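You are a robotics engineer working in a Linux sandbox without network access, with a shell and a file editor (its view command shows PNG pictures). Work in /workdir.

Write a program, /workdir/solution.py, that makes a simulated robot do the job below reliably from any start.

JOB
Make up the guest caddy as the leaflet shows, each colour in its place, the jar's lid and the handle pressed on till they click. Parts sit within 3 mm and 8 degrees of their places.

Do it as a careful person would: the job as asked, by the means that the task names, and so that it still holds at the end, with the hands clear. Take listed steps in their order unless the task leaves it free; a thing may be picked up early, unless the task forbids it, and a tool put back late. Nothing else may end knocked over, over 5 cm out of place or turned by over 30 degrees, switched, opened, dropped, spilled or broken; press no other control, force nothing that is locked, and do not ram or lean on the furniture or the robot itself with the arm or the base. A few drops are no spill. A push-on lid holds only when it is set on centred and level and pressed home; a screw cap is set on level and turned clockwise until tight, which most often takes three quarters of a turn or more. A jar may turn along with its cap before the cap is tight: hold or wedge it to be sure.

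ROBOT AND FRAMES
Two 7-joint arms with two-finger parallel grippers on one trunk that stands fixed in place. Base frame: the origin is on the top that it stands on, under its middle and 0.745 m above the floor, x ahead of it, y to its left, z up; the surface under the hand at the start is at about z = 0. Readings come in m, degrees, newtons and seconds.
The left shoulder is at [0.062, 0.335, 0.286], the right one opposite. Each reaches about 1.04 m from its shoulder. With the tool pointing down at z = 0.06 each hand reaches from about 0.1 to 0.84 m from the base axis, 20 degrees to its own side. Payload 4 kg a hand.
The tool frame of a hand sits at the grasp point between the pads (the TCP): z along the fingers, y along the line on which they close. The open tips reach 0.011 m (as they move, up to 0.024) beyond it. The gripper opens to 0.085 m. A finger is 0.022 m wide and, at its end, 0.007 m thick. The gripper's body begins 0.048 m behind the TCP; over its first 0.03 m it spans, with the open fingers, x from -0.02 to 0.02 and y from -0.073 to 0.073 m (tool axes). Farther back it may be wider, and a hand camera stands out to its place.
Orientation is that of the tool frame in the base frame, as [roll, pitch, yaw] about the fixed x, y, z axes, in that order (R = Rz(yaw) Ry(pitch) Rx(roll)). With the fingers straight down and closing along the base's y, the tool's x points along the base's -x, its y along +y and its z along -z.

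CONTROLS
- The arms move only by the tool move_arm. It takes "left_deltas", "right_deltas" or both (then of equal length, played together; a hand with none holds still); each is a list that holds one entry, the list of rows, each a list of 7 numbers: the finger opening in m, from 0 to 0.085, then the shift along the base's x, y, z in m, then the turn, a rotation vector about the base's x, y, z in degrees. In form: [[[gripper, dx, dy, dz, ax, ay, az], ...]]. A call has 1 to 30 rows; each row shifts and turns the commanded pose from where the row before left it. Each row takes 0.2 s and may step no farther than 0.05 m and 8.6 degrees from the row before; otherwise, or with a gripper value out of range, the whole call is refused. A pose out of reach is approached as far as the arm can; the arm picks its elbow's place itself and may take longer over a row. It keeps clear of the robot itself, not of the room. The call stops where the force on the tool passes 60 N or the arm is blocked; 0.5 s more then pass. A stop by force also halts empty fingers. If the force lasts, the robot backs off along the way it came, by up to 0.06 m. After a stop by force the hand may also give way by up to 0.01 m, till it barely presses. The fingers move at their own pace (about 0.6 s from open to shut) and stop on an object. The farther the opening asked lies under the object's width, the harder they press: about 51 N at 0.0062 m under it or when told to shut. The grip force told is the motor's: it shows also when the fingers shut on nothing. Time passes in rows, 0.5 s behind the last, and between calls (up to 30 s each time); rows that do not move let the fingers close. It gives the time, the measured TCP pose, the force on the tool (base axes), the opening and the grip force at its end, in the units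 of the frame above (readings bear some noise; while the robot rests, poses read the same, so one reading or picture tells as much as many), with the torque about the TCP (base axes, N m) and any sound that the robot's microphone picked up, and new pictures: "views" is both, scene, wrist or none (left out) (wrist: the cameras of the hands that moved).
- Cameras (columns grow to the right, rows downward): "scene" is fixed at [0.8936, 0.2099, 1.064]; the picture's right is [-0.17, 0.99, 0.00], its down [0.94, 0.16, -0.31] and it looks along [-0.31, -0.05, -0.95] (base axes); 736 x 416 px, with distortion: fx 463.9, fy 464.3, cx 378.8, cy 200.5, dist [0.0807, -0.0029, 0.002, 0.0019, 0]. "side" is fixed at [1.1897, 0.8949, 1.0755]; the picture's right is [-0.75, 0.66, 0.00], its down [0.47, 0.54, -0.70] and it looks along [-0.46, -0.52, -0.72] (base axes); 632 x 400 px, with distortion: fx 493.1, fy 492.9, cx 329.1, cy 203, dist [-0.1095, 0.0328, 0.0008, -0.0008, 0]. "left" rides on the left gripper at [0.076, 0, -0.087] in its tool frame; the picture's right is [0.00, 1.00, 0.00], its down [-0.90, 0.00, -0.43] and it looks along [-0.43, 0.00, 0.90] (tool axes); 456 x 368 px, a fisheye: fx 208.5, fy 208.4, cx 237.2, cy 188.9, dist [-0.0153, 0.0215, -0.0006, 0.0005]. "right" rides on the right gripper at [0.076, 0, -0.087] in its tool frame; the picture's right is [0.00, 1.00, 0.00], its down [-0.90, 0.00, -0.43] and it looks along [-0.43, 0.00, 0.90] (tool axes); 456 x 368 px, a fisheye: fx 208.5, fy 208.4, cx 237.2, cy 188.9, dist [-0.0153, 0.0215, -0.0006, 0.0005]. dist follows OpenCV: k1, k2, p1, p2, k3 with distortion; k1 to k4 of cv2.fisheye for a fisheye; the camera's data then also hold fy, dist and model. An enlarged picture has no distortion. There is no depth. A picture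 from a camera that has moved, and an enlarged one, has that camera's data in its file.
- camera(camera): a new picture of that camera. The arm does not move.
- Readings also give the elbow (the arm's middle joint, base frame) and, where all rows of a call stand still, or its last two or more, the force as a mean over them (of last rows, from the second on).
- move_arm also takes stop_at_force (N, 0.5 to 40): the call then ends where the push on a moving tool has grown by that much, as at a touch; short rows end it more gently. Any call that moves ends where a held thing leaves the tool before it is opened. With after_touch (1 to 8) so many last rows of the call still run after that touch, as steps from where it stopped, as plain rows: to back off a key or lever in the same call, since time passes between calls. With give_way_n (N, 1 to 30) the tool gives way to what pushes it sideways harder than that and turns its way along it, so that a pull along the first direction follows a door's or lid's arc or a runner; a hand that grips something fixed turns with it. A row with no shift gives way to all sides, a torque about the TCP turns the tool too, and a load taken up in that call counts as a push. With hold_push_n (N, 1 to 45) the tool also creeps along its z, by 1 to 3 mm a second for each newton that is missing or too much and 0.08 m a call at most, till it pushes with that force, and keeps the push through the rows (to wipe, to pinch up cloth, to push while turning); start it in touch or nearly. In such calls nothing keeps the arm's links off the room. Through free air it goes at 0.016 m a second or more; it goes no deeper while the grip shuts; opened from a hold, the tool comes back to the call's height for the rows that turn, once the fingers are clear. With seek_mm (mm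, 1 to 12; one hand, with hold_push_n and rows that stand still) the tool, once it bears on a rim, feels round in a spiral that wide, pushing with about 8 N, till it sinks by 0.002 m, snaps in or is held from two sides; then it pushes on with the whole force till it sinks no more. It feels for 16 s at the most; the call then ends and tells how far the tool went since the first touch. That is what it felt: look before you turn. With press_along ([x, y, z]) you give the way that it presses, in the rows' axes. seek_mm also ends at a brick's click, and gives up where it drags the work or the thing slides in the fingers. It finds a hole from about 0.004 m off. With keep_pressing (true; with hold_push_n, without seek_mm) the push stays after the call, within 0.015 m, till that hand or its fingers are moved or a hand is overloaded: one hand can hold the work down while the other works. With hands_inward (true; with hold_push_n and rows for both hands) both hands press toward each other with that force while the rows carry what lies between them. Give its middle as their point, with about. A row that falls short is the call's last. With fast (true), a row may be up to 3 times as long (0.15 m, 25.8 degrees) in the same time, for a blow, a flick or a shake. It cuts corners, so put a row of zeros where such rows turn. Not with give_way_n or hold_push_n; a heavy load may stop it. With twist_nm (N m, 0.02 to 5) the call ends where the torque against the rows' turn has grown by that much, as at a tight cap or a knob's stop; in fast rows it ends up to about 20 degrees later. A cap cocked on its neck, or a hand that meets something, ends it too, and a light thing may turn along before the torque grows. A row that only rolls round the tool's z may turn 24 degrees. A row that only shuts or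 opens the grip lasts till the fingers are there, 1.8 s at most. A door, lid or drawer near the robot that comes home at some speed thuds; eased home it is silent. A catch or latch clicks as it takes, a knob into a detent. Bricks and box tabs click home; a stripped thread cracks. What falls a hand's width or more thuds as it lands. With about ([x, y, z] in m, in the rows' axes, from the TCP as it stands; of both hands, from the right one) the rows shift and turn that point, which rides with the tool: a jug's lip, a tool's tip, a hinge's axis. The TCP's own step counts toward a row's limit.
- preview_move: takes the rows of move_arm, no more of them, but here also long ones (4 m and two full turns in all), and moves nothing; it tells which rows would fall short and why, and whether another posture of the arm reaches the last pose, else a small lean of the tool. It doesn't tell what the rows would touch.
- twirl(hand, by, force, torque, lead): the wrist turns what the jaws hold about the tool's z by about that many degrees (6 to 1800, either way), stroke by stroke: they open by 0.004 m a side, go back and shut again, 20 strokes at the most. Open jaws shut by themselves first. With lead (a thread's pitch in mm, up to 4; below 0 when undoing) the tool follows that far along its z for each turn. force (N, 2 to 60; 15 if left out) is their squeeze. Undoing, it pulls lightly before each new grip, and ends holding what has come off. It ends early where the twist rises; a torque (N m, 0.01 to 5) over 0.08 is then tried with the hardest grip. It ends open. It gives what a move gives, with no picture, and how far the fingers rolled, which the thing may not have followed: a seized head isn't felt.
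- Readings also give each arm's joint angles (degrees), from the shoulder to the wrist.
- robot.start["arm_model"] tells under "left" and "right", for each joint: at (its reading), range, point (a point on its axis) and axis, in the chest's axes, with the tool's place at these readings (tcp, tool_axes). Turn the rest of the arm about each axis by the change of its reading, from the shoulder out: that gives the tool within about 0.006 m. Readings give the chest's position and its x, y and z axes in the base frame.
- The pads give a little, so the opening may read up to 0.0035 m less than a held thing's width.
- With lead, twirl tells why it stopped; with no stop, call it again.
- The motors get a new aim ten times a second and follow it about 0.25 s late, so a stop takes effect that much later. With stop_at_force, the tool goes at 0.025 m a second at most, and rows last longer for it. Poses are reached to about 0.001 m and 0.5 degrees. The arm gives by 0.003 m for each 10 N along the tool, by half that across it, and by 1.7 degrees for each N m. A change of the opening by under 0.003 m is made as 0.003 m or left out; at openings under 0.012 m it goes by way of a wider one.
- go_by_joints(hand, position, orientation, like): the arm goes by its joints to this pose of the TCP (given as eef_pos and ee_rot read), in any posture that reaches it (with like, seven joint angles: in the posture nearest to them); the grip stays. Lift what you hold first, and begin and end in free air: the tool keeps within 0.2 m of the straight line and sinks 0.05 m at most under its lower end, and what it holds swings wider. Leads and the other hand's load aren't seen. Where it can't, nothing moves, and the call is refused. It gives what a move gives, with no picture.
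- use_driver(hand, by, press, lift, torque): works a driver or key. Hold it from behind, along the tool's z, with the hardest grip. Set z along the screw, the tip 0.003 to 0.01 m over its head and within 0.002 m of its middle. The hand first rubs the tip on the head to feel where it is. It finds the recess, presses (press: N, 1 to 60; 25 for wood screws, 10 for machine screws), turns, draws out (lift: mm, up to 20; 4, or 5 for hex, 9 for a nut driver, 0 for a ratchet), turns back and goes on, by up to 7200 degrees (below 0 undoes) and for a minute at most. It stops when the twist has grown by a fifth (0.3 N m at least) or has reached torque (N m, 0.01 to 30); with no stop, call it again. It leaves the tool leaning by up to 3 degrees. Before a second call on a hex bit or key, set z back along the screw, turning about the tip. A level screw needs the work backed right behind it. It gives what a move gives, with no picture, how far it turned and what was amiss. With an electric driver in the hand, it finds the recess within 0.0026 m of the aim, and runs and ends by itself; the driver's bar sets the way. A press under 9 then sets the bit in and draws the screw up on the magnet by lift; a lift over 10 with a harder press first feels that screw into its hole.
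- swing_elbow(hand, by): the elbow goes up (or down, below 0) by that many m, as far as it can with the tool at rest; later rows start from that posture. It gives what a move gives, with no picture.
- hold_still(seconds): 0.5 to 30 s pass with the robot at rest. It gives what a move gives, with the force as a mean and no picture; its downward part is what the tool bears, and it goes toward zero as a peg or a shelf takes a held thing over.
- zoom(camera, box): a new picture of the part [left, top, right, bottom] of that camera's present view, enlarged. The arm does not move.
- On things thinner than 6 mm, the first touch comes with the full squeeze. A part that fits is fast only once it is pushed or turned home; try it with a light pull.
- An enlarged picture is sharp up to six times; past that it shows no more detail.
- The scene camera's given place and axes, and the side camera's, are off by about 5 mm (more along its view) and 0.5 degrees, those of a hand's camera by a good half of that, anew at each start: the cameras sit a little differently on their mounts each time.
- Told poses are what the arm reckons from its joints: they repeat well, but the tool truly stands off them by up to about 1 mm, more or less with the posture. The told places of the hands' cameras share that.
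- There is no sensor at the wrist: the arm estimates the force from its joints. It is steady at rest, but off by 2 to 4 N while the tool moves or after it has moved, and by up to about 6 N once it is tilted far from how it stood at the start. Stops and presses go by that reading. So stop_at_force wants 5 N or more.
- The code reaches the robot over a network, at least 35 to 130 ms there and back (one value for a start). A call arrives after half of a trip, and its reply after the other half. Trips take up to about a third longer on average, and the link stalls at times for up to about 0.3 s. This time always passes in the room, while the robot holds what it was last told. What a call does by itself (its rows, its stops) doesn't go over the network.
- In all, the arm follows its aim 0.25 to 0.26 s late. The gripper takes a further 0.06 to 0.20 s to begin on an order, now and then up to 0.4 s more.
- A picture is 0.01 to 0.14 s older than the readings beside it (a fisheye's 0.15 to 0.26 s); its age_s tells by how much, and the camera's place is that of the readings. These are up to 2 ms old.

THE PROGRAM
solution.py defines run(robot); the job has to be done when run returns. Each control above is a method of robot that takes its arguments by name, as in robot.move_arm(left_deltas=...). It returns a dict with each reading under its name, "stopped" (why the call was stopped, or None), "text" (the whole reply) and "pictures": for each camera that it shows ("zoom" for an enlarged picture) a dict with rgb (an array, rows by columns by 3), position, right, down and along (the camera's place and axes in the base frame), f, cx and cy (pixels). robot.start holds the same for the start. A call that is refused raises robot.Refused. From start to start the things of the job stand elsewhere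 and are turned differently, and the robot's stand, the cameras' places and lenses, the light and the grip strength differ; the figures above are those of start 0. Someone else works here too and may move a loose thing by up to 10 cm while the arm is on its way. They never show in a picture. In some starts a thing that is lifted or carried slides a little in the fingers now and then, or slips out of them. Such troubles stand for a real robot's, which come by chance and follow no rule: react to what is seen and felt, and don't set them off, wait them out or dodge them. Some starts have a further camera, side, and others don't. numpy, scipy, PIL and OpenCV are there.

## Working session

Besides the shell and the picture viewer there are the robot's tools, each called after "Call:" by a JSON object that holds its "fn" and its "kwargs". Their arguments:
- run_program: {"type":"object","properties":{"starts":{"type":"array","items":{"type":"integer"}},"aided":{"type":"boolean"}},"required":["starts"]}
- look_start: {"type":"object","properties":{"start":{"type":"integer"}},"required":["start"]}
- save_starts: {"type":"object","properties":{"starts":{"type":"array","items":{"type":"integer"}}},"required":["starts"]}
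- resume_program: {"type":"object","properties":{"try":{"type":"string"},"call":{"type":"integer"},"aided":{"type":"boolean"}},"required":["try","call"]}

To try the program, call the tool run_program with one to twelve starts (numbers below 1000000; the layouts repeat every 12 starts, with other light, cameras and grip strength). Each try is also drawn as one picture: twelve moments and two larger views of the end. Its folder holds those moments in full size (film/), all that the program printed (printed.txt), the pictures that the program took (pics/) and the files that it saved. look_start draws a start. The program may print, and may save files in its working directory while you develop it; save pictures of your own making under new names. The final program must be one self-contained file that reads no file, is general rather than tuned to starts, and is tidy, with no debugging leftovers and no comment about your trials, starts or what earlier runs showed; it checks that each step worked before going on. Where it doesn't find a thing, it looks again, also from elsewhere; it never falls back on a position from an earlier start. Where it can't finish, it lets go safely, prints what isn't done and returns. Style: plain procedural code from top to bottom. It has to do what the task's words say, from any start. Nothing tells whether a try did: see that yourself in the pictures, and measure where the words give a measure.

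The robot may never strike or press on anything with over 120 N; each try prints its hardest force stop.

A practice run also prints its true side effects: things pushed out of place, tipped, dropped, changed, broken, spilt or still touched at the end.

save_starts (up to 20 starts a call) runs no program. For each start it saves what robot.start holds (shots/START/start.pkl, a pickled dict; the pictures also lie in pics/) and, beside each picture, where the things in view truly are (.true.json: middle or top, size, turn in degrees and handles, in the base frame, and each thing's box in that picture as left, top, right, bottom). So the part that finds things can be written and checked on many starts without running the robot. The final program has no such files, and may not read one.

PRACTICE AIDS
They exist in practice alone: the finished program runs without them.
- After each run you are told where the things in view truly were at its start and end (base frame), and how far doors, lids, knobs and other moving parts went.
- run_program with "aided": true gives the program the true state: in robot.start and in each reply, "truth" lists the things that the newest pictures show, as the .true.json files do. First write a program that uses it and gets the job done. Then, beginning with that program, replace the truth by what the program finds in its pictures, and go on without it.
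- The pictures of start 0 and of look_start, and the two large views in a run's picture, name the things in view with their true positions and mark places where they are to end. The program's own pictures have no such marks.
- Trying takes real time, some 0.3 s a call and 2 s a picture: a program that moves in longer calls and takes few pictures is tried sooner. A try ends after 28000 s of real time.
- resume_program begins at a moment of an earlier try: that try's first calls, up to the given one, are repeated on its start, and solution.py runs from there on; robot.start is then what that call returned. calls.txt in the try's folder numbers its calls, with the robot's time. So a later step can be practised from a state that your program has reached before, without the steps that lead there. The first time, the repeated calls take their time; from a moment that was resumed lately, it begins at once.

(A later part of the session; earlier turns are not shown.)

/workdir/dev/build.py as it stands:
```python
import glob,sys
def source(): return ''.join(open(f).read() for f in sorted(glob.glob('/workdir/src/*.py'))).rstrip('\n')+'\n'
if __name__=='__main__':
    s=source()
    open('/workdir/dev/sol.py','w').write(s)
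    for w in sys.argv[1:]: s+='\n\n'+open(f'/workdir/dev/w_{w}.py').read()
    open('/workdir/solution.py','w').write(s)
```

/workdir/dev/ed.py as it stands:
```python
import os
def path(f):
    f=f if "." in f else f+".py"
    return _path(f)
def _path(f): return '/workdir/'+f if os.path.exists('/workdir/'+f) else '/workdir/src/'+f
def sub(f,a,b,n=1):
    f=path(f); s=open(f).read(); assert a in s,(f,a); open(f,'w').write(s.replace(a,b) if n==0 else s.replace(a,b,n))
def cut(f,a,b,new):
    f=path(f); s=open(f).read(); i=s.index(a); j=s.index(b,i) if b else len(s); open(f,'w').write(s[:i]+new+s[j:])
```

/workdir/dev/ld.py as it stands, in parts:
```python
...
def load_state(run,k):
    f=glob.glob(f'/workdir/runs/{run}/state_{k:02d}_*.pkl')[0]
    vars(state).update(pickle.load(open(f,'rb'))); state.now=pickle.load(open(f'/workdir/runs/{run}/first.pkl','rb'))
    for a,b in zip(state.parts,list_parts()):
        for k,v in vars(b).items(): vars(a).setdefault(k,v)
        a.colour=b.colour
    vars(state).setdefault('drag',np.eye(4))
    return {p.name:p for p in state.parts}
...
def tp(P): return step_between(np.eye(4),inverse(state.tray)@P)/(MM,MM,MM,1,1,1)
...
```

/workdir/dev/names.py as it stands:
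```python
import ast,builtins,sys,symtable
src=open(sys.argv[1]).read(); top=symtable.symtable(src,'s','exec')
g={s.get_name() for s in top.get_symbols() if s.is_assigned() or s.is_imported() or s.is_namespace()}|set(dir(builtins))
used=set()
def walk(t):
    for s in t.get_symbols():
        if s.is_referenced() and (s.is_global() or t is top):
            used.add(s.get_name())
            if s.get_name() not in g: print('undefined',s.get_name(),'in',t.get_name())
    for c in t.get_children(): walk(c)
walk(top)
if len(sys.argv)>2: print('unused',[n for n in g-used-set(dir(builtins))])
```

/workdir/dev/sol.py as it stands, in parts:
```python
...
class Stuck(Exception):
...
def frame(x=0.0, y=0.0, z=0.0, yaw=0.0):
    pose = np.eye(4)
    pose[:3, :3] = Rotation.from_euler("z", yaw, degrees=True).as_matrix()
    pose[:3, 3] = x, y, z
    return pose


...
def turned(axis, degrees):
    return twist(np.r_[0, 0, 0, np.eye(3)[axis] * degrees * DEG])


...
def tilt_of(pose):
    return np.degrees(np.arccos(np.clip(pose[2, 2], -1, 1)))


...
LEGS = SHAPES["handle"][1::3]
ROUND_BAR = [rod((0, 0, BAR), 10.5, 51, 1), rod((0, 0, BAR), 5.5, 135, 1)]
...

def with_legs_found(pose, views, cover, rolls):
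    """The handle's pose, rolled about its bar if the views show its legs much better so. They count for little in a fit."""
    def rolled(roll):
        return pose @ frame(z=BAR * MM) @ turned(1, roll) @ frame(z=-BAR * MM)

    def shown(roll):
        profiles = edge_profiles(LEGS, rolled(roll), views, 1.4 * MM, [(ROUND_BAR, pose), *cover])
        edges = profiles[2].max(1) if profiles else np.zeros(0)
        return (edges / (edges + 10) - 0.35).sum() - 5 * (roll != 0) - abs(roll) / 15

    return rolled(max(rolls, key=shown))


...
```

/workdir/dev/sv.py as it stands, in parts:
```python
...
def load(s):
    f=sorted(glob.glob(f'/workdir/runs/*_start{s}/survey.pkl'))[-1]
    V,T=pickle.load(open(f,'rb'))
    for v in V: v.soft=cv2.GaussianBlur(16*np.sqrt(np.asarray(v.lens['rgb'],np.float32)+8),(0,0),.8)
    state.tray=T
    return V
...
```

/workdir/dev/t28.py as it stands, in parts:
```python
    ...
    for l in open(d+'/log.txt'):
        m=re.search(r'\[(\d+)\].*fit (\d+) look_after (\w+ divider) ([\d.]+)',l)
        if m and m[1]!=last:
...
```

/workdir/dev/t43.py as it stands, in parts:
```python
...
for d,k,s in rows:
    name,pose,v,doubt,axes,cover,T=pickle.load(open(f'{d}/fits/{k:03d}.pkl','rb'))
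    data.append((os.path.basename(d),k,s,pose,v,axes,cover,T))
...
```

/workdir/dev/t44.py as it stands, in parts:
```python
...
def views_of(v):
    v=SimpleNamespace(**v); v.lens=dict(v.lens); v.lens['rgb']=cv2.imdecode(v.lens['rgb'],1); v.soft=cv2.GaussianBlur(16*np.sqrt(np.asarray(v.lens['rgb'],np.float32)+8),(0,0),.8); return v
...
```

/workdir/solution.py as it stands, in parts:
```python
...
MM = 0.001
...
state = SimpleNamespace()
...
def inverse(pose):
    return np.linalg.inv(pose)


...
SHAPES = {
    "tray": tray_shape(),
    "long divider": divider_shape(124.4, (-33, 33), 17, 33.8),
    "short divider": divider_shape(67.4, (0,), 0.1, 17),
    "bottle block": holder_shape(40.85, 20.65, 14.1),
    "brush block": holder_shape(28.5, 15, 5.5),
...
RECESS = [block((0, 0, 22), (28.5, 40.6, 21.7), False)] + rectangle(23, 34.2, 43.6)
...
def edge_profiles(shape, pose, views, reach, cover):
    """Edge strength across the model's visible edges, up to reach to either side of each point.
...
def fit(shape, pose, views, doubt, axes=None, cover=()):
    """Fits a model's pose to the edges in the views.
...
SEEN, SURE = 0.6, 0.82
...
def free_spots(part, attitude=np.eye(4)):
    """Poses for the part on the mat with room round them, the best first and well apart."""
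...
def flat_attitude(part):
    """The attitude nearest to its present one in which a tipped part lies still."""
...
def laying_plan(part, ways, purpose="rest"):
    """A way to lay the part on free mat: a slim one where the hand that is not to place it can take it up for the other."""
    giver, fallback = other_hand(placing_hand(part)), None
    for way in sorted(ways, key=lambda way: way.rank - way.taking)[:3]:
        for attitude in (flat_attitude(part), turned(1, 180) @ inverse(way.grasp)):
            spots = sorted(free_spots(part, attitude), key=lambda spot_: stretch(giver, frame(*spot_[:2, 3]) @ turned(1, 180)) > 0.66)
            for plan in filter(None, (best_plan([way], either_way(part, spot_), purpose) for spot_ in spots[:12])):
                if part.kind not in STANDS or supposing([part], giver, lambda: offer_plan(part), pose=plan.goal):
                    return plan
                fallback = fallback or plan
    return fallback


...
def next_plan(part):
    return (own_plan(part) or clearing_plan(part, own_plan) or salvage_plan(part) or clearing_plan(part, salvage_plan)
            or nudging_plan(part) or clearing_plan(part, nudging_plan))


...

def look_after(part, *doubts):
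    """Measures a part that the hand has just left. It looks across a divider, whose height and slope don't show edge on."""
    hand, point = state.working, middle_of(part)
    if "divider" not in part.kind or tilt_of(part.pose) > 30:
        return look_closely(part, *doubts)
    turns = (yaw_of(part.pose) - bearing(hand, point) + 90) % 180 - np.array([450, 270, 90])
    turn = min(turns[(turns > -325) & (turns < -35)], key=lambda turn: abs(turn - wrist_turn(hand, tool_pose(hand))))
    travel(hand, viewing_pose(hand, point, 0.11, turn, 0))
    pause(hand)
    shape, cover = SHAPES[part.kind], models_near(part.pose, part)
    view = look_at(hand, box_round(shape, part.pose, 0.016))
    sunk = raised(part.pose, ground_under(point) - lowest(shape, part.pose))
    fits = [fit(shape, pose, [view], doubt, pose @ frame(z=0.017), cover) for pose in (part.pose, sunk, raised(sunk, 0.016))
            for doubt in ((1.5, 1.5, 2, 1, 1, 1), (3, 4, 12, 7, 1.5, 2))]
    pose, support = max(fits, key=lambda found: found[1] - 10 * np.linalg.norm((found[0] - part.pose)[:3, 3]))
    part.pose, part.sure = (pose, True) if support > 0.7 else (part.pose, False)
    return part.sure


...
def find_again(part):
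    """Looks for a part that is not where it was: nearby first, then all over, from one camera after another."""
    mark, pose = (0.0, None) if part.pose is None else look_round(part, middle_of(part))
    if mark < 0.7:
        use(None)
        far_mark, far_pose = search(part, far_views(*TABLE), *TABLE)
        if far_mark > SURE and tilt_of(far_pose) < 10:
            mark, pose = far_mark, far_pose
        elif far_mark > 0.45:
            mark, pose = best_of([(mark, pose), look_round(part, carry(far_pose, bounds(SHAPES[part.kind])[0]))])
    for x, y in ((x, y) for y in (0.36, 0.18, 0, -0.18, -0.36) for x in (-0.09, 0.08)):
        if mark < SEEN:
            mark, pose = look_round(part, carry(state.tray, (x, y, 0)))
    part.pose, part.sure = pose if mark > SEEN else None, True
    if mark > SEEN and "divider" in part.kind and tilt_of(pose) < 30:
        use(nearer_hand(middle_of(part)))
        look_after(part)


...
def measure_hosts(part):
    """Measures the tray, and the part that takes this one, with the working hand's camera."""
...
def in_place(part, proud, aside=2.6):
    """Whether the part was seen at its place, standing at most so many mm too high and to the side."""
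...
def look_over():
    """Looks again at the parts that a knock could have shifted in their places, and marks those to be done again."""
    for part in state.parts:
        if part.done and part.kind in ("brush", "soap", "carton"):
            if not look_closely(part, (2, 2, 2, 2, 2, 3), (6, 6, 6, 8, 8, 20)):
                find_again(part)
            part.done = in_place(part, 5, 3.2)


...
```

```bash
cd /workdir/dev; python3 build.py log >/dev/null; cp final_047.py ../solution.py
cat > t60.py <<'EOF'
from ld import *
import re
def notch_match(kind,pose,views,cover):
    shape=SHAPES[kind]
    profiles = edge_profiles([(*shape[0][:3], False), *shape[1:]], pose, views, 1.2 * MM, cover)
    edges = profiles[2].max(1) if profiles else np.zeros(0)
    return (edges / (edges + 10) - 0.35).sum(), len(edges)
print(SHAPES['short divider'][:2], RECESS[0])
for log in sorted(glob.glob('/workdir/runs/05*/log.txt')+glob.glob('/workdir/runs/04[1-6]*/log.txt')):
    d=log[:-8]; last=-9
    for m in re.finditer(r'fit (\d+) look_after (\w+ divider) ([\d.]+)',open(log).read()):
        k=int(m.group(1))
        if k==last+1: last=k; continue
        last=k
        try: name,pose,view,doubt,axes,cover,T=pickle.load(open(f'{d}/fits/{k:03d}.pkl','rb'))
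        except Exception as e: continue
        print(d[-13:],k,name,type(view)); break
    else: continue
    break
EOF
python3 t60.py; grep -n "pkl" w_log.py; grep -n -A12 "def views_of" t44.py
```

```text
[('box', array([0.  , 0.  , 0.02]), array([0.  , 0.07, 0.02])), ('line', array([-0., -0.,  0.]), array([-0.  , -0.  ,  0.02]))] ('mass', array([0.  , 0.  , 0.02]), array([0.03, 0.04, 0.02]))
041_start1032 6 long divider <class 'dict'>
40:        v = views[0]; pickle.dump((name[0], pose, {**vars(v), 'soft': None, 'lens': {**v.lens, 'rgb': cv2.imencode('.png', np.asarray(v.lens['rgb']))[1]}}, doubt, axes, cover, T), open(f'fits/{_S.pics:03d}.pkl', 'wb'))
46:    if not RESUME or state.parts.index(part) >= int(RESUME.split('state_')[1][:2]): pickle.dump({k: v for k, v in vars(state).items() if k not in ('robot', 'now')}, open(f'state_{state.parts.index(part):02d}_call{_S.calls}.pkl', 'wb'))
55:    pickle.dump(({k: v for k, v in vars(state).items() if k not in ('robot', 'now')}, part.name, V, rest), open(f'{tag}_{_S.dumps}.pkl', 'wb'))
65:        first = pickle.load(open(os.path.dirname(RESUME) + '/first.pkl', 'rb'))
66:        now = dict(robot.start); p = _Proxy(robot); p.start = first; _S.calls = int(RESUME.split('call')[1][:-4]); pickle.dump(first, open('first.pkl', 'wb'))
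74:        p = _Proxy(robot); pickle.dump(dict(robot.start), open('first.pkl', 'wb'))
5:def views_of(v):
6-    v=SimpleNamespace(**v); v.lens=dict(v.lens); v.lens['rgb']=cv2.imdecode(v.lens['rgb'],1); v.soft=cv2.GaussianBlur(16*np.sqrt(np.asarray(v.lens['rgb'],np.float32)+8),(0,0),.8); return v
7-def rolled(pose,r): return pose@frame(z=BAR*MM)@turned(1,r)@frame(z=-BAR*MM)
8-def ev(pose,views,cover):
9-    p=edge_profiles(LEGS,pose,views,4*MM,[(H,pose),*cover])
10-    if not p: return 0,0,0
11-    s=p[2]; level=s/(s+10)
12-    return len(s),(level[:,14:27].max(1)-0.35).sum(),(level[:,14:27].max(1)-level.mean(1)-0.12).sum()
13-if __name__=='__main__':
14-  for d,k,s,pose,v,axes,cover,T in pickle.load(open('hand_handles.pkl','rb')):
15-    v=views_of(v); t=time.time()
16-    T,s2=max((fit(H,pose,[v],dd,axes,cover) for dd in ((3,2,3,7,3,1.5),(3,2,20,7,6,1.5))),key=lambda f:f[1])
17-    R=np.arange(-180,180,1.5); E=np.array([ev(rolled(T,r),[v],cover) for r in R])
```

```bash
cd /workdir/dev; cat > t60.py <<'EOF'
from ld import *
from t44 import views_of
import re
def notch_match(kind,pose,views,cover):
    shape=SHAPES[kind]
    profiles = edge_profiles([('mass', *shape[0][1:]), *[p for p in shape[1:] if p[1][0]==p[2][0]]], pose, views, 1.2 * MM, cover)
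    edges = profiles[2].max(1) if profiles else np.zeros(0)
    return round((edges / (edges + 10) - 0.35).sum(),1), len(edges)
for log in sorted(glob.glob('/workdir/runs/05*/log.txt')+glob.glob('/workdir/runs/04[1-6]*/log.txt')):
    d=log[:-8]; last=-9
    for m in re.finditer(r'fit (\d+) look_after (\w+ divider) ([\d.]+)',open(log).read()):
        k=int(m.group(1))
        if k==last+1: last=k; continue
        last=k
        try: name,pose,view,doubt,axes,cover,T=pickle.load(open(f'{d}/fits/{k:03d}.pkl','rb'))
        except Exception as e: continue
        if T[2,3]>0.0155 and T[2,3]<0.02: continue
        v=views_of(view); F=T@frame(z=0.0339)@turned(1,180)
        print(d[-13:],k,name,m.group(3),np.round(T[:3,3]*1000),round(tilt_of(T)),notch_match(name,T,[v],cover),notch_match(name,F,[v],cover))
EOF
python3 t60.py 2>&1 | tail -60
```

```text
041_start1033 35 short divider 0.99 [605. 467.  11.] 0 (np.float32(5.0), 14) (np.float32(-2.6), 14)
041_start1035 4 long divider 0.94 [668. 210.  12.] 1 (np.float32(7.0), 24) (np.float32(-0.2), 24)
041_start1036 57 short divider 0.14 [436. 156. 119.] 90 (np.float32(-2.5), 12) (np.float64(0.0), 0)
041_start1036 72 short divider 0.97 [418. 170.  15.] 90 (np.float32(7.0), 14) (np.float32(-2.2), 14)
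042_start1034 5 long divider 0.95 [550. -42.  12.] 0 (np.float32(8.4), 24) (np.float32(-0.1), 24)
042_start1034 27 short divider 0.94 [529. -21.  15.] 84 (np.float32(7.3), 14) (np.float32(-1.8), 14)
042_start1034 43 short divider 0.99 [ 324. -178.   12.] 0 (np.float32(4.3), 14) (np.float32(-2.5), 14)
042_start1038 4 long divider 0.94 [550. -41.  12.] 0 (np.float32(8.4), 24) (np.float32(-0.7), 24)
042_start1038 24 short divider 0.85 [ 326. -176.   12.] 0 (np.float32(2.5), 14) (np.float32(-2.3), 14)
042_start1043 5 long divider 0.95 [668. 209.  12.] 0 (np.float32(6.9), 24) (np.float32(-0.8), 24)
042_start1043 26 short divider 0.62 [672. 208.  22.] 75 (np.float32(-0.8), 14) (np.float32(-3.6), 14)
042_start1043 51 short divider 0.95 [605. -45.  12.] 0 (np.float32(5.6), 14) (np.float32(-1.6), 14)
042_start1049 5 long divider 0.96 [586. -77.  12.] 1 (np.float32(7.9), 24) (np.float32(-1.2), 24)
043_start1034 5 long divider 0.98 [539. -31.  12.] 0 (np.float32(9.7), 24) (np.float32(-0.7), 24)
043_start1040 4 long divider 0.95 [654. 210.  12.] 1 (np.float32(7.5), 24) (np.float32(-0.3), 24)
043_start1041 5 long divider 0.96 [653. 209.  12.] 0 (np.float32(8.9), 24) (np.float32(0.3), 24)
043_start1049 5 long divider 0.97 [575. -66.  12.] 0 (np.float32(8.4), 24) (np.float32(-1.6), 24)
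044_start1040 4 long divider 0.96 [669. 210.  12.] 0 (np.float32(7.6), 24) (np.float32(-0.6), 24)
044_start1040 35 short divider 0.94 [607. -46.  12.] 0 (np.float32(5.6), 14) (np.float32(-2.2), 14)
044_start1040 47 short divider 0.43 [547. 178.  32.] 0 (np.float32(7.6), 14) (np.float32(1.3), 14)
044_start1041 5 long divider 0.96 [669. 210.  12.] 0 (np.float32(8.8), 24) (np.float32(-0.1), 24)
044_start1041 33 short divider 0.99 [553. -51.  15.] 90 (np.float32(7.3), 14) (np.float32(-3.4), 14)
044_start1041 57 short divider 0.98 [606. -45.  11.] 0 (np.float32(5.8), 14) (np.float32(-2.2), 14)
044_start1049 5 long divider 0.96 [586. -78.  12.] 0 (np.float32(8.0), 24) (np.float32(-0.8), 24)
044_start1049 45 short divider 0.97 [ 360. -212.   12.] 0 (np.float32(4.8), 14) (np.float32(-2.9), 14)
045_start1034 18 short divider 0.99 [641. 181.  12.] 0 (np.float32(2.5), 14) (np.float32(-2.6), 14)
045_start1040 49 short divider 0.37 [ 531. -166.   32.] 90 (np.float32(6.2), 14) (np.float32(-2.8), 14)
045_start1040 69 short divider 0.96 [606. -45.  12.] 0 (np.float32(5.6), 14) (np.float32(-2.9), 14)
045_start1041 19 short divider 0.99 [605. -45.  12.] 0 (np.float32(5.6), 14) (np.float32(-2.1), 14)
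045_start1043 3 short divider 0.98 [572.  89.  44.] 0 (np.float32(3.7), 14) (np.float32(-3.1), 14)
045_start1049 5 short divider 0.95 [502. -43.  36.] 16 (np.float32(3.8), 14) (np.float32(-0.9), 14)
046_start1034 16 long divider 0.97 [584. 152.  12.] 0 (np.float32(2.8), 12) (np.float32(-0.3), 12)
046_start1034 27 long divider 0.5 [466.  46.  26.] 1 (np.float32(1.2), 24) (np.float32(-3.9), 24)
052_start1077 35 short divider 0.92 [610. 452.  11.] 1 (np.float32(-2.7), 14) (np.float32(4.5), 14)
052_start1077 45 short divider 0.44 [546. 243.  29.] 0 (np.float32(4.3), 9) (np.float32(2.6), 14)
052_start1077 59 short divider 0.88 [605. 466.  12.] 0 (np.float32(-2.3), 14) (np.float32(5.2), 14)
052_start1077 70 short divider 0.89 [547. 244.  35.] 0 (np.float32(3.0), 7) (np.float32(3.8), 14)
052_start1077 81 short divider 0.91 [547. 244.  35.] 0 (np.float32(2.8), 7) (np.float32(3.6), 14)
```

```bash
cd /workdir/dev; cat > e60.py <<'EOF'
from ed import *
sub('25_find','''def with_legs_found(pose, views, cover, rolls):''','''def lines_shown(shape, pose, views, cover):
    """Above 0 by the number of points at which the views show a model's edges, below 0 if most of them are missing."""
    profiles = edge_profiles(shape, pose, views, 1.4 * MM, cover)
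    edges = profiles[2].max(1) if profiles else np.zeros(0)
    return (edges / (edges + 10) - 0.35).sum()


def with_notches_found(shape, pose, views, cover):
    """A divider's pose, turned over if the views show its notches in the other edge. They count for little in a fit."""
    notches = [("mass", *shape[0][1:])] + [piece for piece in shape[1:] if piece[1][0] == piece[2][0]]
    flipped = pose @ frame(z=0.034) @ turned(1, 180)
    return flipped if lines_shown(notches, pose, views, cover) < 0 < lines_shown(notches, flipped, views, cover) - 2 else pose


def with_legs_found(pose, views, cover, rolls):''')
sub('25_find','''        profiles = edge_profiles(LEGS, rolled(roll), views, 1.4 * MM, [(ROUND_BAR, pose), *cover])
        edges = profiles[2].max(1) if profiles else np.zeros(0)
        return (edges / (edges + 10) - 0.35).sum() - 5 * (roll != 0) - abs(roll) / 15
''','''        return lines_shown(LEGS, rolled(roll), views, [(ROUND_BAR, pose), *cover]) - 5 * (roll != 0) - abs(roll) / 15
''')
sub('45_look','''    if "divider" not in part.kind or tilt_of(part.pose) > 30:
''','''    if not on_edge(part):
''')
sub('45_look','''def look_after(part, *doubts):''','''def on_edge(part):
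    """Whether the part is a divider that stands, either way up."""
    return "divider" in part.kind and not 30 < tilt_of(part.pose) < 150


def look_after(part, *doubts):''')
sub('45_look','''    part.pose, part.sure = (pose, True) if support > 0.7 else (part.pose, False)
''','''    part.pose, part.sure = (with_notches_found(shape, pose, [view], cover), True) if support > 0.7 else (part.pose, False)
''')
sub('45_look','''    if mark > SEEN and "divider" in part.kind and tilt_of(pose) < 30:
''','''    if mark > SEEN and on_edge(part):
''')
sub('40_plan','''    """A way to lay the part on free mat: a slim one where the hand that is not to place it can take it up for the other."""
''','''    """A way to lay the part on free mat: a slim one where the hand that is not to place it can take it up for the other.

    A divider that hangs upside down is left leaning, to come down on its side.
    """
''')
sub('40_plan','''        for attitude in (flat_attitude(part), turned(1, 180) @ inverse(way.grasp)):
''','''        hanging = turned(1, 180) @ inverse(way.grasp)
        upended = "divider" in part.kind and hanging[2, 2] < -0.93
        for attitude in [hanging @ turned(1, lean) for lean in (26, -26)] if upended else (flat_attitude(part), hanging):
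''')
sub('50_job','''        part.done = in_place(part, 5, 3.2)
''','''        if part.pose is not None and not in_place(part, 5, 3.2):
            measure_hosts(part)
        part.done = in_place(part, 5, 3.2)
''')
EOF
python3 e60.py; python3 build.py log >/dev/null; cp final_047.py ../solution.py; ls ../runs/052_start1077/*.pkl | head -20; cat mk.sh; sed -n 1,60p w_stress.py; grep -n "^FORCE\|^RATE\|^TRIES\|^ONLY\|^STOP" ../runs/052_start1077/*.py
cat > t61.py <<'EOF'
from ld import *
for run in ('052_start1077','042_start1034','042_start1049'):
  for k,name in ((2,'right short divider'),(0,'long divider')):
    try: P=load_state(run,k)
    except Exception as e: continue
    p=P[name]; state.working='left'
    for spot in ([p.pose]+free_spots(p)[:1]):
        p.pose=spot@frame(z=0.034)@turned(1,180); t=time.time()
        plan=next_plan(p)
        print(run,name,tp(p.pose),plan and (plan.part.name,plan.purpose,plan.hand,round(plan.width*1000,1),tp(plan.goal),round(tilt_of(plan.goal)),round(plan.merit,1)),round(time.time()-t))
EOF
timeout 400 python3 t61.py
```

```text
../runs/052_start1077/failed_02.pkl
../runs/052_start1077/first.pkl
../runs/052_start1077/round_1.pkl
../runs/052_start1077/round_2.pkl
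../runs/052_start1077/state_00_call81.pkl
../runs/052_start1077/state_01_call131.pkl
../runs/052_start1077/state_02_call181.pkl
#!/bin/bash
# mk.sh [python statements appended]; env W = extra wrappers
cd /workdir; python3 dev/build.py log $W; for a in "$@"; do echo "$a" >> solution.py; done; python3 dev/names.py solution.py
import random
RATE = 0.25
RATES = {}
FORCE = {}
_R = SimpleNamespace(armed=None, rng=None, truth=[], n={})
_carry_out = carry_out
def carry_out(plan):
    _R.rng = _R.rng or random.Random(float(state.tray[0, 3]))
    rate = RATES.get(plan.part.kind, RATE) / (1 + 3 * _R.n.get(plan.part.name, 0))
    _R.armed = (_R.rng.random() < .3 and 'lift' or 'travel') if _R.rng.random() < rate else None
    if FORCE.get(plan.part.name) and plan.purpose == 'place': _R.armed = FORCE[plan.part.name].pop(0)
    try: _carry_out(plan)
    finally: _R.armed = None
def _drop(hand, steps):
    part = load_of(hand); _R.armed = None; _R.n[part.name] = _R.n.get(part.name, 0) + 1
    w = state.opening[hand]; wide = min(OPEN, part.width + .012)
    rows = [[float(w if k < len(steps) - 2 else wide), *map(float, s)] for k, s in enumerate(steps)] + [[float(wide)] + [0.] * 6]
    ask('move_arm', **{hand + '_deltas': [rows[-30:]]}, views='none'); pause(hand); pause(hand); note('DROP', part.name)
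    return 'the held thing left the tool'
_follow, _draw = follow, draw
def follow(hand, poses):
    if _R.armed == 'travel' and load_of(hand):
        path = list(accumulate(spaced([tool_pose(hand), *poses]), stepped, initial=tool_pose(hand)))
        k = _R.rng.randint(2, len(path)); j = max(1, k - 8)
        if j > 1 and _follow(hand, path[1:j]): return state.now['stopped']
        return _drop(hand, spaced([tool_pose(hand), *path[j:k]]))
    return _follow(hand, poses)
def draw(hand, shift):
    if isinstance(_R.armed, tuple) and load_of(hand):
        _draw(hand, shift); _draw(hand, state.tray[:3, :3] @ np.array(_R.armed))
        return _drop(hand, np.zeros((2, 6)))
    if _R.armed == 'lift' and load_of(hand):
        return _drop(hand, np.tile(np.r_[shift, 0, 0, 0] / 6, (6, 1)))
    return _draw(hand, shift)
_lift = lift
def lift(part):
    if _R.armed == 'lift' and part.kind in ('brush', 'handle'): return draw(part.hand, 0.04 * UP)
    return _lift(part)
_look_over = look_over
def look_over():
    if not ONLY: _look_over()
_ask = ask
_NAMES = {'green': 'shampoo', 'yellow': 'conditioner', 'blue': 'body wash', 'pink': 'lotion', 'orange': 'bath cap', 'teal': 'travel tooth', 'red': 'travel tooth', 'lavender': 'lavender', 'slate': 'toothbrush block'}
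def ask(control, **k):
    _ask(control, **k)
    if control in ('zoom', 'camera') and state.now.get('truth'): _R.truth = (_R.truth + list(state.now['truth']))[-80:]
_find_again = find_again
def find_again(part):
    _R.truth = []
    _find_again(part)
    key = _NAMES.get(part.colour) or ('nail' if part.kind == 'carton' else part.kind)
    seen = {(tuple(t.get('centre', ())), t.get('tilt'), t.get('yaw')) for t in _R.truth if key in t['name']}
    if part.pose is not None: seen = sorted(seen, key=lambda t: np.linalg.norm(t[0] - middle_of(part)))[:1]
    for c, tilt, yaw in seen: note('   TRUE', part.name, carry(inverse(state.tray), c) / MM, 'tilt', tilt, part.pose is not None and ('tilt', round(tilt_of(part.pose)), 'miss', ((middle_of(part) - c) / MM).round(1)))
_step2 = do_step
def do_step(part):
    if part.host and not part.host.done or getattr(part, 'gave_up', 0): return
    try: _step2(part)
    except Stuck as e:
        if str(e) == 'stop': raise
1944:TRIES = 24
2411:STOP = 99
2412:ONLY = None
2436:RATE = 0.25
2437:RATES = {}
2438:FORCE = {}
2498:RATE=0; FORCE={'handle':['travel']}; TRIES=10
052_start1077 right short divider [  60.38  255.59   33.65    0.08 -179.92    0.28] ('right short divider', 'salvage', 'left', np.float64(6.0), array([  22.53, -300.06,   31.89, -175.17,   -0.13,  -40.54]), 154, np.float64(10.0)) 3
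052_start1077 right short divider [ -30.    340.     33.8  -166.3    68.88    0.  ] ('right short divider', 'salvage', 'left', np.float64(6.0), array([  44.73, -254.74,   31.71,  153.77,  -63.57,   35.48]), 154, np.float64(11.0)) 3
052_start1077 long divider [122.85  -0.06  33.55  -0.02 179.94  -0.03] ('long divider', 'salvage', 'left', np.float64(6.0), array([  37.44,  274.78,   72.31,    6.26, -152.  ,  -26.76]), 148, np.float64(11.4)) 2
042_start1034 right short divider [  60.96  256.54   33.91    0.2  -179.93    0.19] ('right short divider', 'salvage', 'left', np.float64(6.0), array([ 102.53,   -5.27,   52.95, -156.09,    6.28,  -36.18]), 147, np.float64(11.4)) 1
042_start1034 right short divider [  50.   -380.     33.8  -127.28  127.28    0.  ] ('green bottle', 'rest', 'left', 27.0, array([-90. , 180. ,  -0.6,   0. ,  -0. ,  -0. ]), 0, np.float64(14.6)) 8
042_start1034 long divider [122.6   -0.05  33.64  -0.07 179.91  -0.05] ('long divider', 'salvage', 'left', np.float64(6.0), array([ 82.52, -25.22,  72.25,   6.16, 151.85,  26.74]), 148, np.float64(11.9)) 1
042_start1034 long divider [ -10.   -380.     33.8  -127.28  127.28    0.  ] ('long divider', 'salvage', 'left', np.float64(27.7), array([  -6.08, -376.47,   62.81,  117.65, -111.29,   -2.06]), 162, np.float64(-6.8)) 1
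042_start1049 long divider [ 122.69    0.02   33.35   -0.02 -179.7    -0.07] ('long divider', 'salvage', 'right', np.float64(6.1), array([  97.53, -285.24,   72.34,    6.07, -151.6 ,  -26.84]), 147, np.float64(10.8)) 2
```

```bash
cd /workdir/dev; python3 - <<'EOF'
from ed import *
sub('40_plan','''[hanging @ turned(1, lean) for lean in (26, -26)] if upended''','''(turned(1, 154), turned(1, 206)) if upended''')
EOF
python3 build.py log >/dev/null; timeout 200 python3 t61.py | cut -c1-230; cd ..; W=stress dev/mk.sh "RATE=0; FORCE={'handle':['travel']}; TRIES=10; STOP=3"
```

```text
052_start1077 right short divider [  60.38  255.59   33.65    0.08 -179.92    0.28] ('right short divider', 'salvage', 'left', np.float64(6.0), array([ -29.99, -332.55,   31.69,  112.84,  112.85,  -26.09]), 154, np.float64(10.5)) 
052_start1077 right short divider [ -30.    340.     33.8  -166.3    68.88    0.  ] ('right short divider', 'salvage', 'left', np.float64(6.0), array([  22.55, -260.  ,   31.69,   -0.  ,  154.  ,    0.  ]), 154, np.float64(10.6)) 
052_start1077 long divider [122.85  -0.06  33.55  -0.02 179.94  -0.03] ('left bottle block', 'rest', 'left', 58.0, array([-10. , 340. ,  -0.1,   0. ,   0. , 135. ]), 0, np.float64(12.5)) 12
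042_start1034 right short divider [  60.96  256.54   33.91    0.2  -179.93    0.19] None 3
042_start1034 right short divider [  50.   -380.     33.8  -127.28  127.28    0.  ] ('green bottle', 'rest', 'left', 27.0, array([-90. , 180. ,  -0.6,   0. ,  -0. ,  -0. ]), 0, np.float64(14.6)) 8
042_start1034 long divider [122.6   -0.05  33.64  -0.07 179.91  -0.05] ('long divider', 'salvage', 'right', np.float64(6.0), array([  97.45,  -40.  ,   31.69,   -0.  , -154.  ,   -0.  ]), 154, np.float64(10.7)) 2
042_start1034 long divider [ -10.   -380.     33.8  -127.28  127.28    0.  ] ('long divider', 'salvage', 'left', np.float64(27.7), array([ -10.  , -372.55,   31.69,  112.84,  112.84,  -26.05]), 154, np.float64(-7.1)) 1
042_start1049 long divider [ 122.69    0.02   33.35   -0.02 -179.7    -0.07] ('long divider', 'salvage', 'right', np.float64(6.1), array([  97.45,  -40.  ,   31.69,    0.  , -154.  ,   -0.  ]), 154, np.float64(10.6)) 2
```

Call:
{"fn": "run_program", "kwargs": {"starts": [1077], "aided": true}}

```text
start 1077: the program ran to its end; ended at 380 s after 231 calls; force stops 0; side effects: none; picture: runs/053_start1077/film.png
truly, at the start (base frame, m): long divider middle [0.668, 0.21, 0.029], turned 90.0 degrees; short divider middle [0.605, -0.045, 0.029], turned 90.0 degrees; short divider middle [0.605, 0.465, 0.029], turned 90.0 degrees; bottle block middle [0.437, 0.005, 0.034], turned 90.0 degrees; bottle block middle [0.437, 0.415, 0.034], turned 90.0 degrees; toothbrush block middle [0.46, -0.09, 0.034], turned -1.0 degrees; soap dish middle [0.522, -0.005, 0.034], turned 90.0 degrees; lavender soap middle [0.67, -0.085, 0.023], turned -88.0 degrees; travel shampoo bottle middle [0.513, -0.171, 0.054], turned 9.0 degrees; travel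 conditioner bottle middle [0.619, 0.601, 0.054], turned -84.0 degrees; travel body wash bottle middle [0.362, -0.166, 0.014], turned -88.0 degrees; travel lotion bottle middle [0.613, -0.147, 0.054], turned -30.0 degrees; travel toothbrush middle [0.428, 0.554, 0.076], turned 90.0 degrees; travel toothbrush middle [0.478, 0.602, 0.076], turned 90.0 degrees; bath cap carton middle [0.65, 0.538, 0.047], turned 171.0 degrees; nail kit carton middle [0.665, 0.388, 0.047], turned 92.0 degrees
truly, at the end (base frame, m): long divider middle [0.544, 0.21, 0.035], turned 90.0 degrees; short divider middle [0.544, 0.177, 0.035], turned -180.0 degrees; short divider middle [0.545, 0.243, 0.035], turned 180.0 degrees; bottle block middle [0.437, 0.005, 0.034], turned 90.0 degrees; bottle block middle [0.437, 0.415, 0.034], turned 90.0 degrees; toothbrush block middle [0.46, -0.09, 0.034], turned -1.0 degrees; soap dish middle [0.522, -0.005, 0.034], turned 90.0 degrees; lavender soap middle [0.67, -0.085, 0.023], turned -88.0 degrees; travel shampoo bottle middle [0.513, -0.171, 0.054], turned 9.0 degrees; travel conditioner bottle middle [0.619, 0.601, 0.054], turned -84.0 degrees; travel body wash bottle middle [0.362, -0.166, 0.014], turned -88.0 degrees; travel lotion bottle middle [0.613, -0.147, 0.054], turned -30.0 degrees; travel toothbrush middle [0.428, 0.554, 0.076], turned 90.0 degrees; travel toothbrush middle [0.478, 0.602, 0.076], turned 90.0 degrees; bath cap carton middle [0.65, 0.538, 0.047], turned 171.0 degrees; nail kit carton middle [0.665, 0.388, 0.047], turned 92.0 degrees
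Stopped: stop
Not done: left bottle block, right bottle block, toothbrush block, soap dish, green bottle, yellow bottle, blue bottle, pink bottle, teal toothbrush, red toothbrush, jar, soap, jar's lid, orange carton, white carton, handle
```

```bash
cd /workdir; cp dev/final_047.py solution.py; grep "find_again\|put \|plan \|LOST\|TRUE\|PLACE\|FAILED\|STEP" runs/053_start1077/log.txt | cut -c1-170 | head -60
```

```text
[81] STEP long divider t 119.2 real 218
[81] plan long divider place left 0.006 0.019 14.9085
[107] put long divider short -0.1488 slide 0.0 off [ 0.33  0.36 -0.15  0.1  -0.16 -0.01] [-0.6, 0.0, 2.0]
[130] PLACE long divider True [ 0.05  0.19 -0.06] in tray [0.05 0.19 5.94]
[130] STEP left short divider t 232.0 real 367
[130] plan left short divider place left 0.006 0.019 14.1086
[155] put left short divider short 8.8244
[156] put left short divider short 0.0 slide 0.0 off [ 0.71  0.08  8.82 -0.05  0.05  0.1 ] [-1.9, -0.5, 0.8]
[178] PLACE left short divider True [-1.16  0.37  0.93] in tray [ -1.16 -32.63   6.93]
[178] STEP right short divider t 299.7 real 518
[178] plan right short divider place left 0.006 0.012 9.8462
[205] put right short divider short 7.0354
[206] put right short divider short 0.0 slide 0.0 off [ 0.13 -0.46  1.44  0.17 -0.62 -0.18] [-5.8, 0.5, 13.1]
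[229] PLACE right short divider True [ 0.35 -0.55 -0.13] in tray [ 0.35 32.45  5.87]
```

```bash
cd /workdir; W=stress dev/mk.sh "RATE=0; TRIES=10; STOP=2" "_step9 = do_step
def do_step(part):
    if state.parts.index(part) == (0 if abs(yaw_of(state.tray)) > 20 else 1):
        part.pose = part.pose @ frame(z=0.034) @ turned(1, 180)
    _step9(part)"
```

```text
(no output)
```

Call:
{"fn": "run_program", "kwargs": {"starts": [1084,1085], "aided": true}}

```text
start 1084: the program ran to its end; ended at 443 s after 257 calls; force stops 0; side effects: none; picture: runs/054_start1084/film.png
truly, at the start (base frame, m): long divider middle [0.668, 0.21, 0.029], turned 90.0 degrees; short divider middle [0.605, -0.045, 0.029], turned 90.0 degrees; short divider middle [0.605, 0.465, 0.029], turned 90.0 degrees; bottle block middle [0.437, 0.005, 0.034], turned 90.0 degrees; bottle block middle [0.437, 0.415, 0.034], turned 90.0 degrees; toothbrush block middle [0.537, -0.102, 0.034], turned -94.0 degrees; soap dish middle [0.522, -0.005, 0.034], turned 90.0 degrees; lavender soap middle [0.676, -0.089, 0.023], turned -129.0 degrees; travel shampoo bottle middle [0.673, -0.013, 0.054], turned 43.0 degrees; travel conditioner bottle middle [0.548, 0.567, 0.054], turned -172.0 degrees; travel body wash bottle middle [0.595, -0.17, 0.054], turned 135.0 degrees; travel lotion bottle middle [0.472, -0.165, 0.054], turned 118.0 degrees; travel toothbrush middle [0.428, 0.554, 0.076], turned 90.0 degrees; travel toothbrush middle [0.478, 0.602, 0.076], turned 90.0 degrees; bath cap carton middle [0.437, 0.502, 0.047], turned 90.0 degrees; nail kit carton middle [0.65, 0.439, 0.047], turned 6.0 degrees
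truly, at the end (base frame, m): long divider middle [0.545, 0.21, 0.035], turned 90.0 degrees; short divider middle [0.545, 0.177, 0.035], turned 0.0 degrees; short divider middle [0.605, 0.465, 0.029], turned 90.0 degrees; bottle block middle [0.437, 0.005, 0.034], turned 90.0 degrees; bottle block middle [0.437, 0.415, 0.034], turned 90.0 degrees; toothbrush block middle [0.537, -0.102, 0.034], turned -94.0 degrees; soap dish middle [0.522, -0.005, 0.034], turned 90.0 degrees; lavender soap middle [0.676, -0.089, 0.023], turned -129.0 degrees; travel shampoo bottle middle [0.673, -0.013, 0.054], turned 43.0 degrees; travel conditioner bottle middle [0.548, 0.567, 0.054], turned -172.0 degrees; travel body wash bottle middle [0.595, -0.17, 0.054], turned 135.0 degrees; travel lotion bottle middle [0.472, -0.165, 0.054], turned 118.0 degrees; travel toothbrush middle [0.428, 0.554, 0.076], turned 90.0 degrees; travel toothbrush middle [0.478, 0.602, 0.076], turned 90.0 degrees; bath cap carton middle [0.437, 0.502, 0.047], turned 90.0 degrees; nail kit carton middle [0.65, 0.439, 0.047], turned 6.0 degrees
Stopped: stop
Not done: right short divider, left bottle block, right bottle block, toothbrush block, soap dish, green bottle, yellow bottle, blue bottle, pink bottle, teal toothbrush, red toothbrush, jar, soap, jar's lid, orange carton, white carton, handle

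start 1085: the program ran to its end; ended at 545 s after 286 calls; force stops 0; side effects: none; picture: runs/054_start1085/film.png
truly, at the start (base frame, m): long divider middle [0.585, -0.076, 0.029], turned 45.0 degrees; short divider middle [0.361, -0.212, 0.029], turned 45.0 degrees; short divider middle [0.721, 0.148, 0.029], turned 45.0 degrees; bottle block middle [0.277, -0.058, 0.034], turned 45.0 degrees; bottle block middle [0.567, 0.232, 0.034], turned 45.0 degrees; toothbrush block middle [0.206, -0.129, 0.034], turned 45.0 degrees; soap dish middle [0.33, -0.125, 0.034], turned 45.0 degrees; lavender soap middle [0.4, -0.29, 0.023], turned -113.0 degrees; travel shampoo bottle middle [0.272, -0.254, 0.054], turned -49.0 degrees; travel conditioner bottle middle [0.702, 0.289, 0.054], turned 145.0 degrees; travel body wash bottle middle [0.195, -0.201, 0.054], turned -110.0 degrees; travel lotion bottle middle [0.329, -0.322, 0.054], turned 169.0 degrees; travel toothbrush middle [0.659, 0.337, 0.076], turned 45.0 degrees; travel toothbrush middle [0.728, 0.335, 0.076], turned 45.0 degrees; bath cap carton middle [0.629, 0.293, 0.047], turned 45.0 degrees; nail kit carton middle [0.621, 0.165, 0.047], turned 45.0 degrees
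truly, at the end (base frame, m): long divider middle [0.499, 0.01, 0.035], turned -135.0 degrees; short divider middle [0.475, -0.014, 0.035], turned 135.0 degrees; short divider middle [0.721, 0.148, 0.029], turned 45.0 degrees; bottle block middle [0.277, -0.058, 0.034], turned 45.0 degrees; bottle block middle [0.567, 0.232, 0.034], turned 45.0 degrees; toothbrush block middle [0.206, -0.129, 0.034], turned 45.0 degrees; soap dish middle [0.33, -0.125, 0.034], turned 45.0 degrees; lavender soap middle [0.4, -0.29, 0.023], turned -113.0 degrees; travel shampoo bottle middle [0.272, -0.254, 0.054], turned -49.0 degrees; travel conditioner bottle middle [0.702, 0.289, 0.054], turned 145.0 degrees; travel body wash bottle middle [0.195, -0.201, 0.054], turned -110.0 degrees; travel lotion bottle middle [0.329, -0.322, 0.054], turned 169.0 degrees; travel toothbrush middle [0.659, 0.337, 0.076], turned 45.0 degrees; travel toothbrush middle [0.728, 0.335, 0.076], turned 45.0 degrees; bath cap carton middle [0.629, 0.293, 0.047], turned 45.0 degrees; nail kit carton middle [0.621, 0.165, 0.047], turned 45.0 degrees
Stopped: stop
Not done: right short divider, left bottle block, right bottle block, toothbrush block, soap dish, green bottle, yellow bottle, blue bottle, pink bottle, teal toothbrush, red toothbrush, jar, soap, jar's lid, orange carton, white carton, handle
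```

```bash
cd /workdir; cp dev/final_047.py solution.py; for r in runs/054_*; do echo $r; grep "find_again\|put \|plan \|LOST\|TRUE\|PLACE\|FAILED\|STEP" $r/log.txt | cut -c1-170 | head -40; done
```

```text
runs/054_start1084
[73] STEP long divider t 117.4 real 198
[73] plan long divider place left 0.006 0.019 14.9144
[101] put long divider short -0.5425 slide 0.0 off [ 0.39 -0.3  -0.54  0.59 -0.06 -0.28] [-0.8, -0.5, 3.5]
[123] PLACE long divider True [0.15 0.26 0.4 ] in tray [0.15 0.26 6.4 ]
[123] STEP left short divider t 229.7 real 340
[123] plan left short divider salvage right 0.0061 0.0191 11.2055
[146] put left short divider short -0.6085 slide 0.0 off [-0.41  0.38 -0.61 -0.1  -0.05  0.03] [0.6, 0.7, 1.5]
[175] find_again left short divider 0.9865 [  95.01 -219.21    2.78    0.15  -65.14    0.21]
[175]    TRUE left short divider [  80.41 -219.74   10.35] tilt 65 ('tilt', 65, 'miss', array([-0.8,  0.5, -0.4]))
[175] plan left short divider offer right 0.034 0.04 4.0031
[200] find_again left short divider 1.025 [  80.34 -218.95   -0.09    0.03    0.25    0.45]
[200]    TRUE left short divider [  81.41 -219.74   17.35] tilt 0 ('tilt', 0, 'miss', array([-1. ,  0.8, -0.4]))
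[200] plan left short divider place right 0.006 0.019 10.053
[228] put left short divider short 0.1003 slide 0.0 off [ 0.28  0.15  0.1  -0.02 -0.05  0.31] [-1.3, 0.2, 3.3]
[254] PLACE left short divider True [ 0.49  0.12 -0.6 ] in tray [  0.49 -32.88   5.4 ]
runs/054_start1085
[74] STEP long divider t 116.2 real 195
[74] plan long divider salvage right 0.006 0.019 10.5724
[100] put long divider short -0.2858 slide 0.0 off [ 0.5  -0.83 -0.29 -0.16 -0.04 -0.04] [-0.7, 0.1, 5.6]
[128] find_again long divider 0.9305 [ 86.19 -40.37   4.4   -0.47  75.19  -0.03]
[128]    TRUE long divider [102.04 -39.08   9.  ] tilt 65 ('tilt', 75, 'miss', array([-0.4, -1.3, -0.3]))
[128] plan long divider nudge left None None None
[154] find_again long divider 0.9658 [ 82.76 -59.13   3.69   0.74  74.69  -0.68]
[154]    TRUE long divider [ 99.23 -58.89   9.  ] tilt 69 ('tilt', 75, 'miss', array([-0.4, -0.3, -0.8]))
[154] plan long divider offer right 0.034 0.047 7.9175
[186] plan over ('place', np.float64(15.472556590456641), array([-0.  , -0.  ,  0.04]))
[213] put long divider short 0.0033 slide 0.0 off [-0.02 -0.01  0.    0.08  0.32 -0.14] [0.2, -0.8, 2.6]
[235] PLACE long divider True [0.3  0.39 0.03] in tray [-0.06  0.49  6.03]
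[235] STEP left short divider t 467.8 real 706
[235] plan left short divider place left 0.006 0.019 14.7026
[260] put left short divider short 0.2166 slide 0.0 off [ 0.22 -0.03  0.22 -0.1   0.01  0.18] [0.5, 0.6, 4.1]
[283] PLACE left short divider True [-0.72 -0.98  0.31] in tray [  0.18 -34.21   6.31]
```

```bash
cd /workdir; rm -rf dev/src_bak13; cp -r src dev/src_bak13; sed -n '/STEP handle/,$p' runs/052_start1076/log.txt | grep "find_again\|put \|plan \|LOST\|TRUE\|PLACE\|FAILED\|STEP\|DROP" | cut -c1-170; ls runs/052_start1076/film | tail -4
```

```text
[801] STEP handle t 1217.5 real 2110
[801] plan handle place left 0.018 0.031 11.76
[816] DROP handle
[817] LOST handle [-1.02 -0.21 82.92 -0.13  0.37  0.13]
[835] find_again handle 0.9287 [ 7.97  0.52 17.2   0.02 89.44 -0.08]
[852] find_again handle 0.9085 [ 7.93 -0.49 21.33  0.15 91.49  0.32]
[867] find_again handle 0.8993 [   8.03   -0.62   21.42 -128.76    0.34 -125.25]
[884] find_again handle 0.8813 [ 8.54 -1.05  5.14  0.34 83.39  0.53]
[884] FAILED handle there is no way to take the handle
08_829s.png
09_1024s.png
10_1198s.png
11_1469s.png
```

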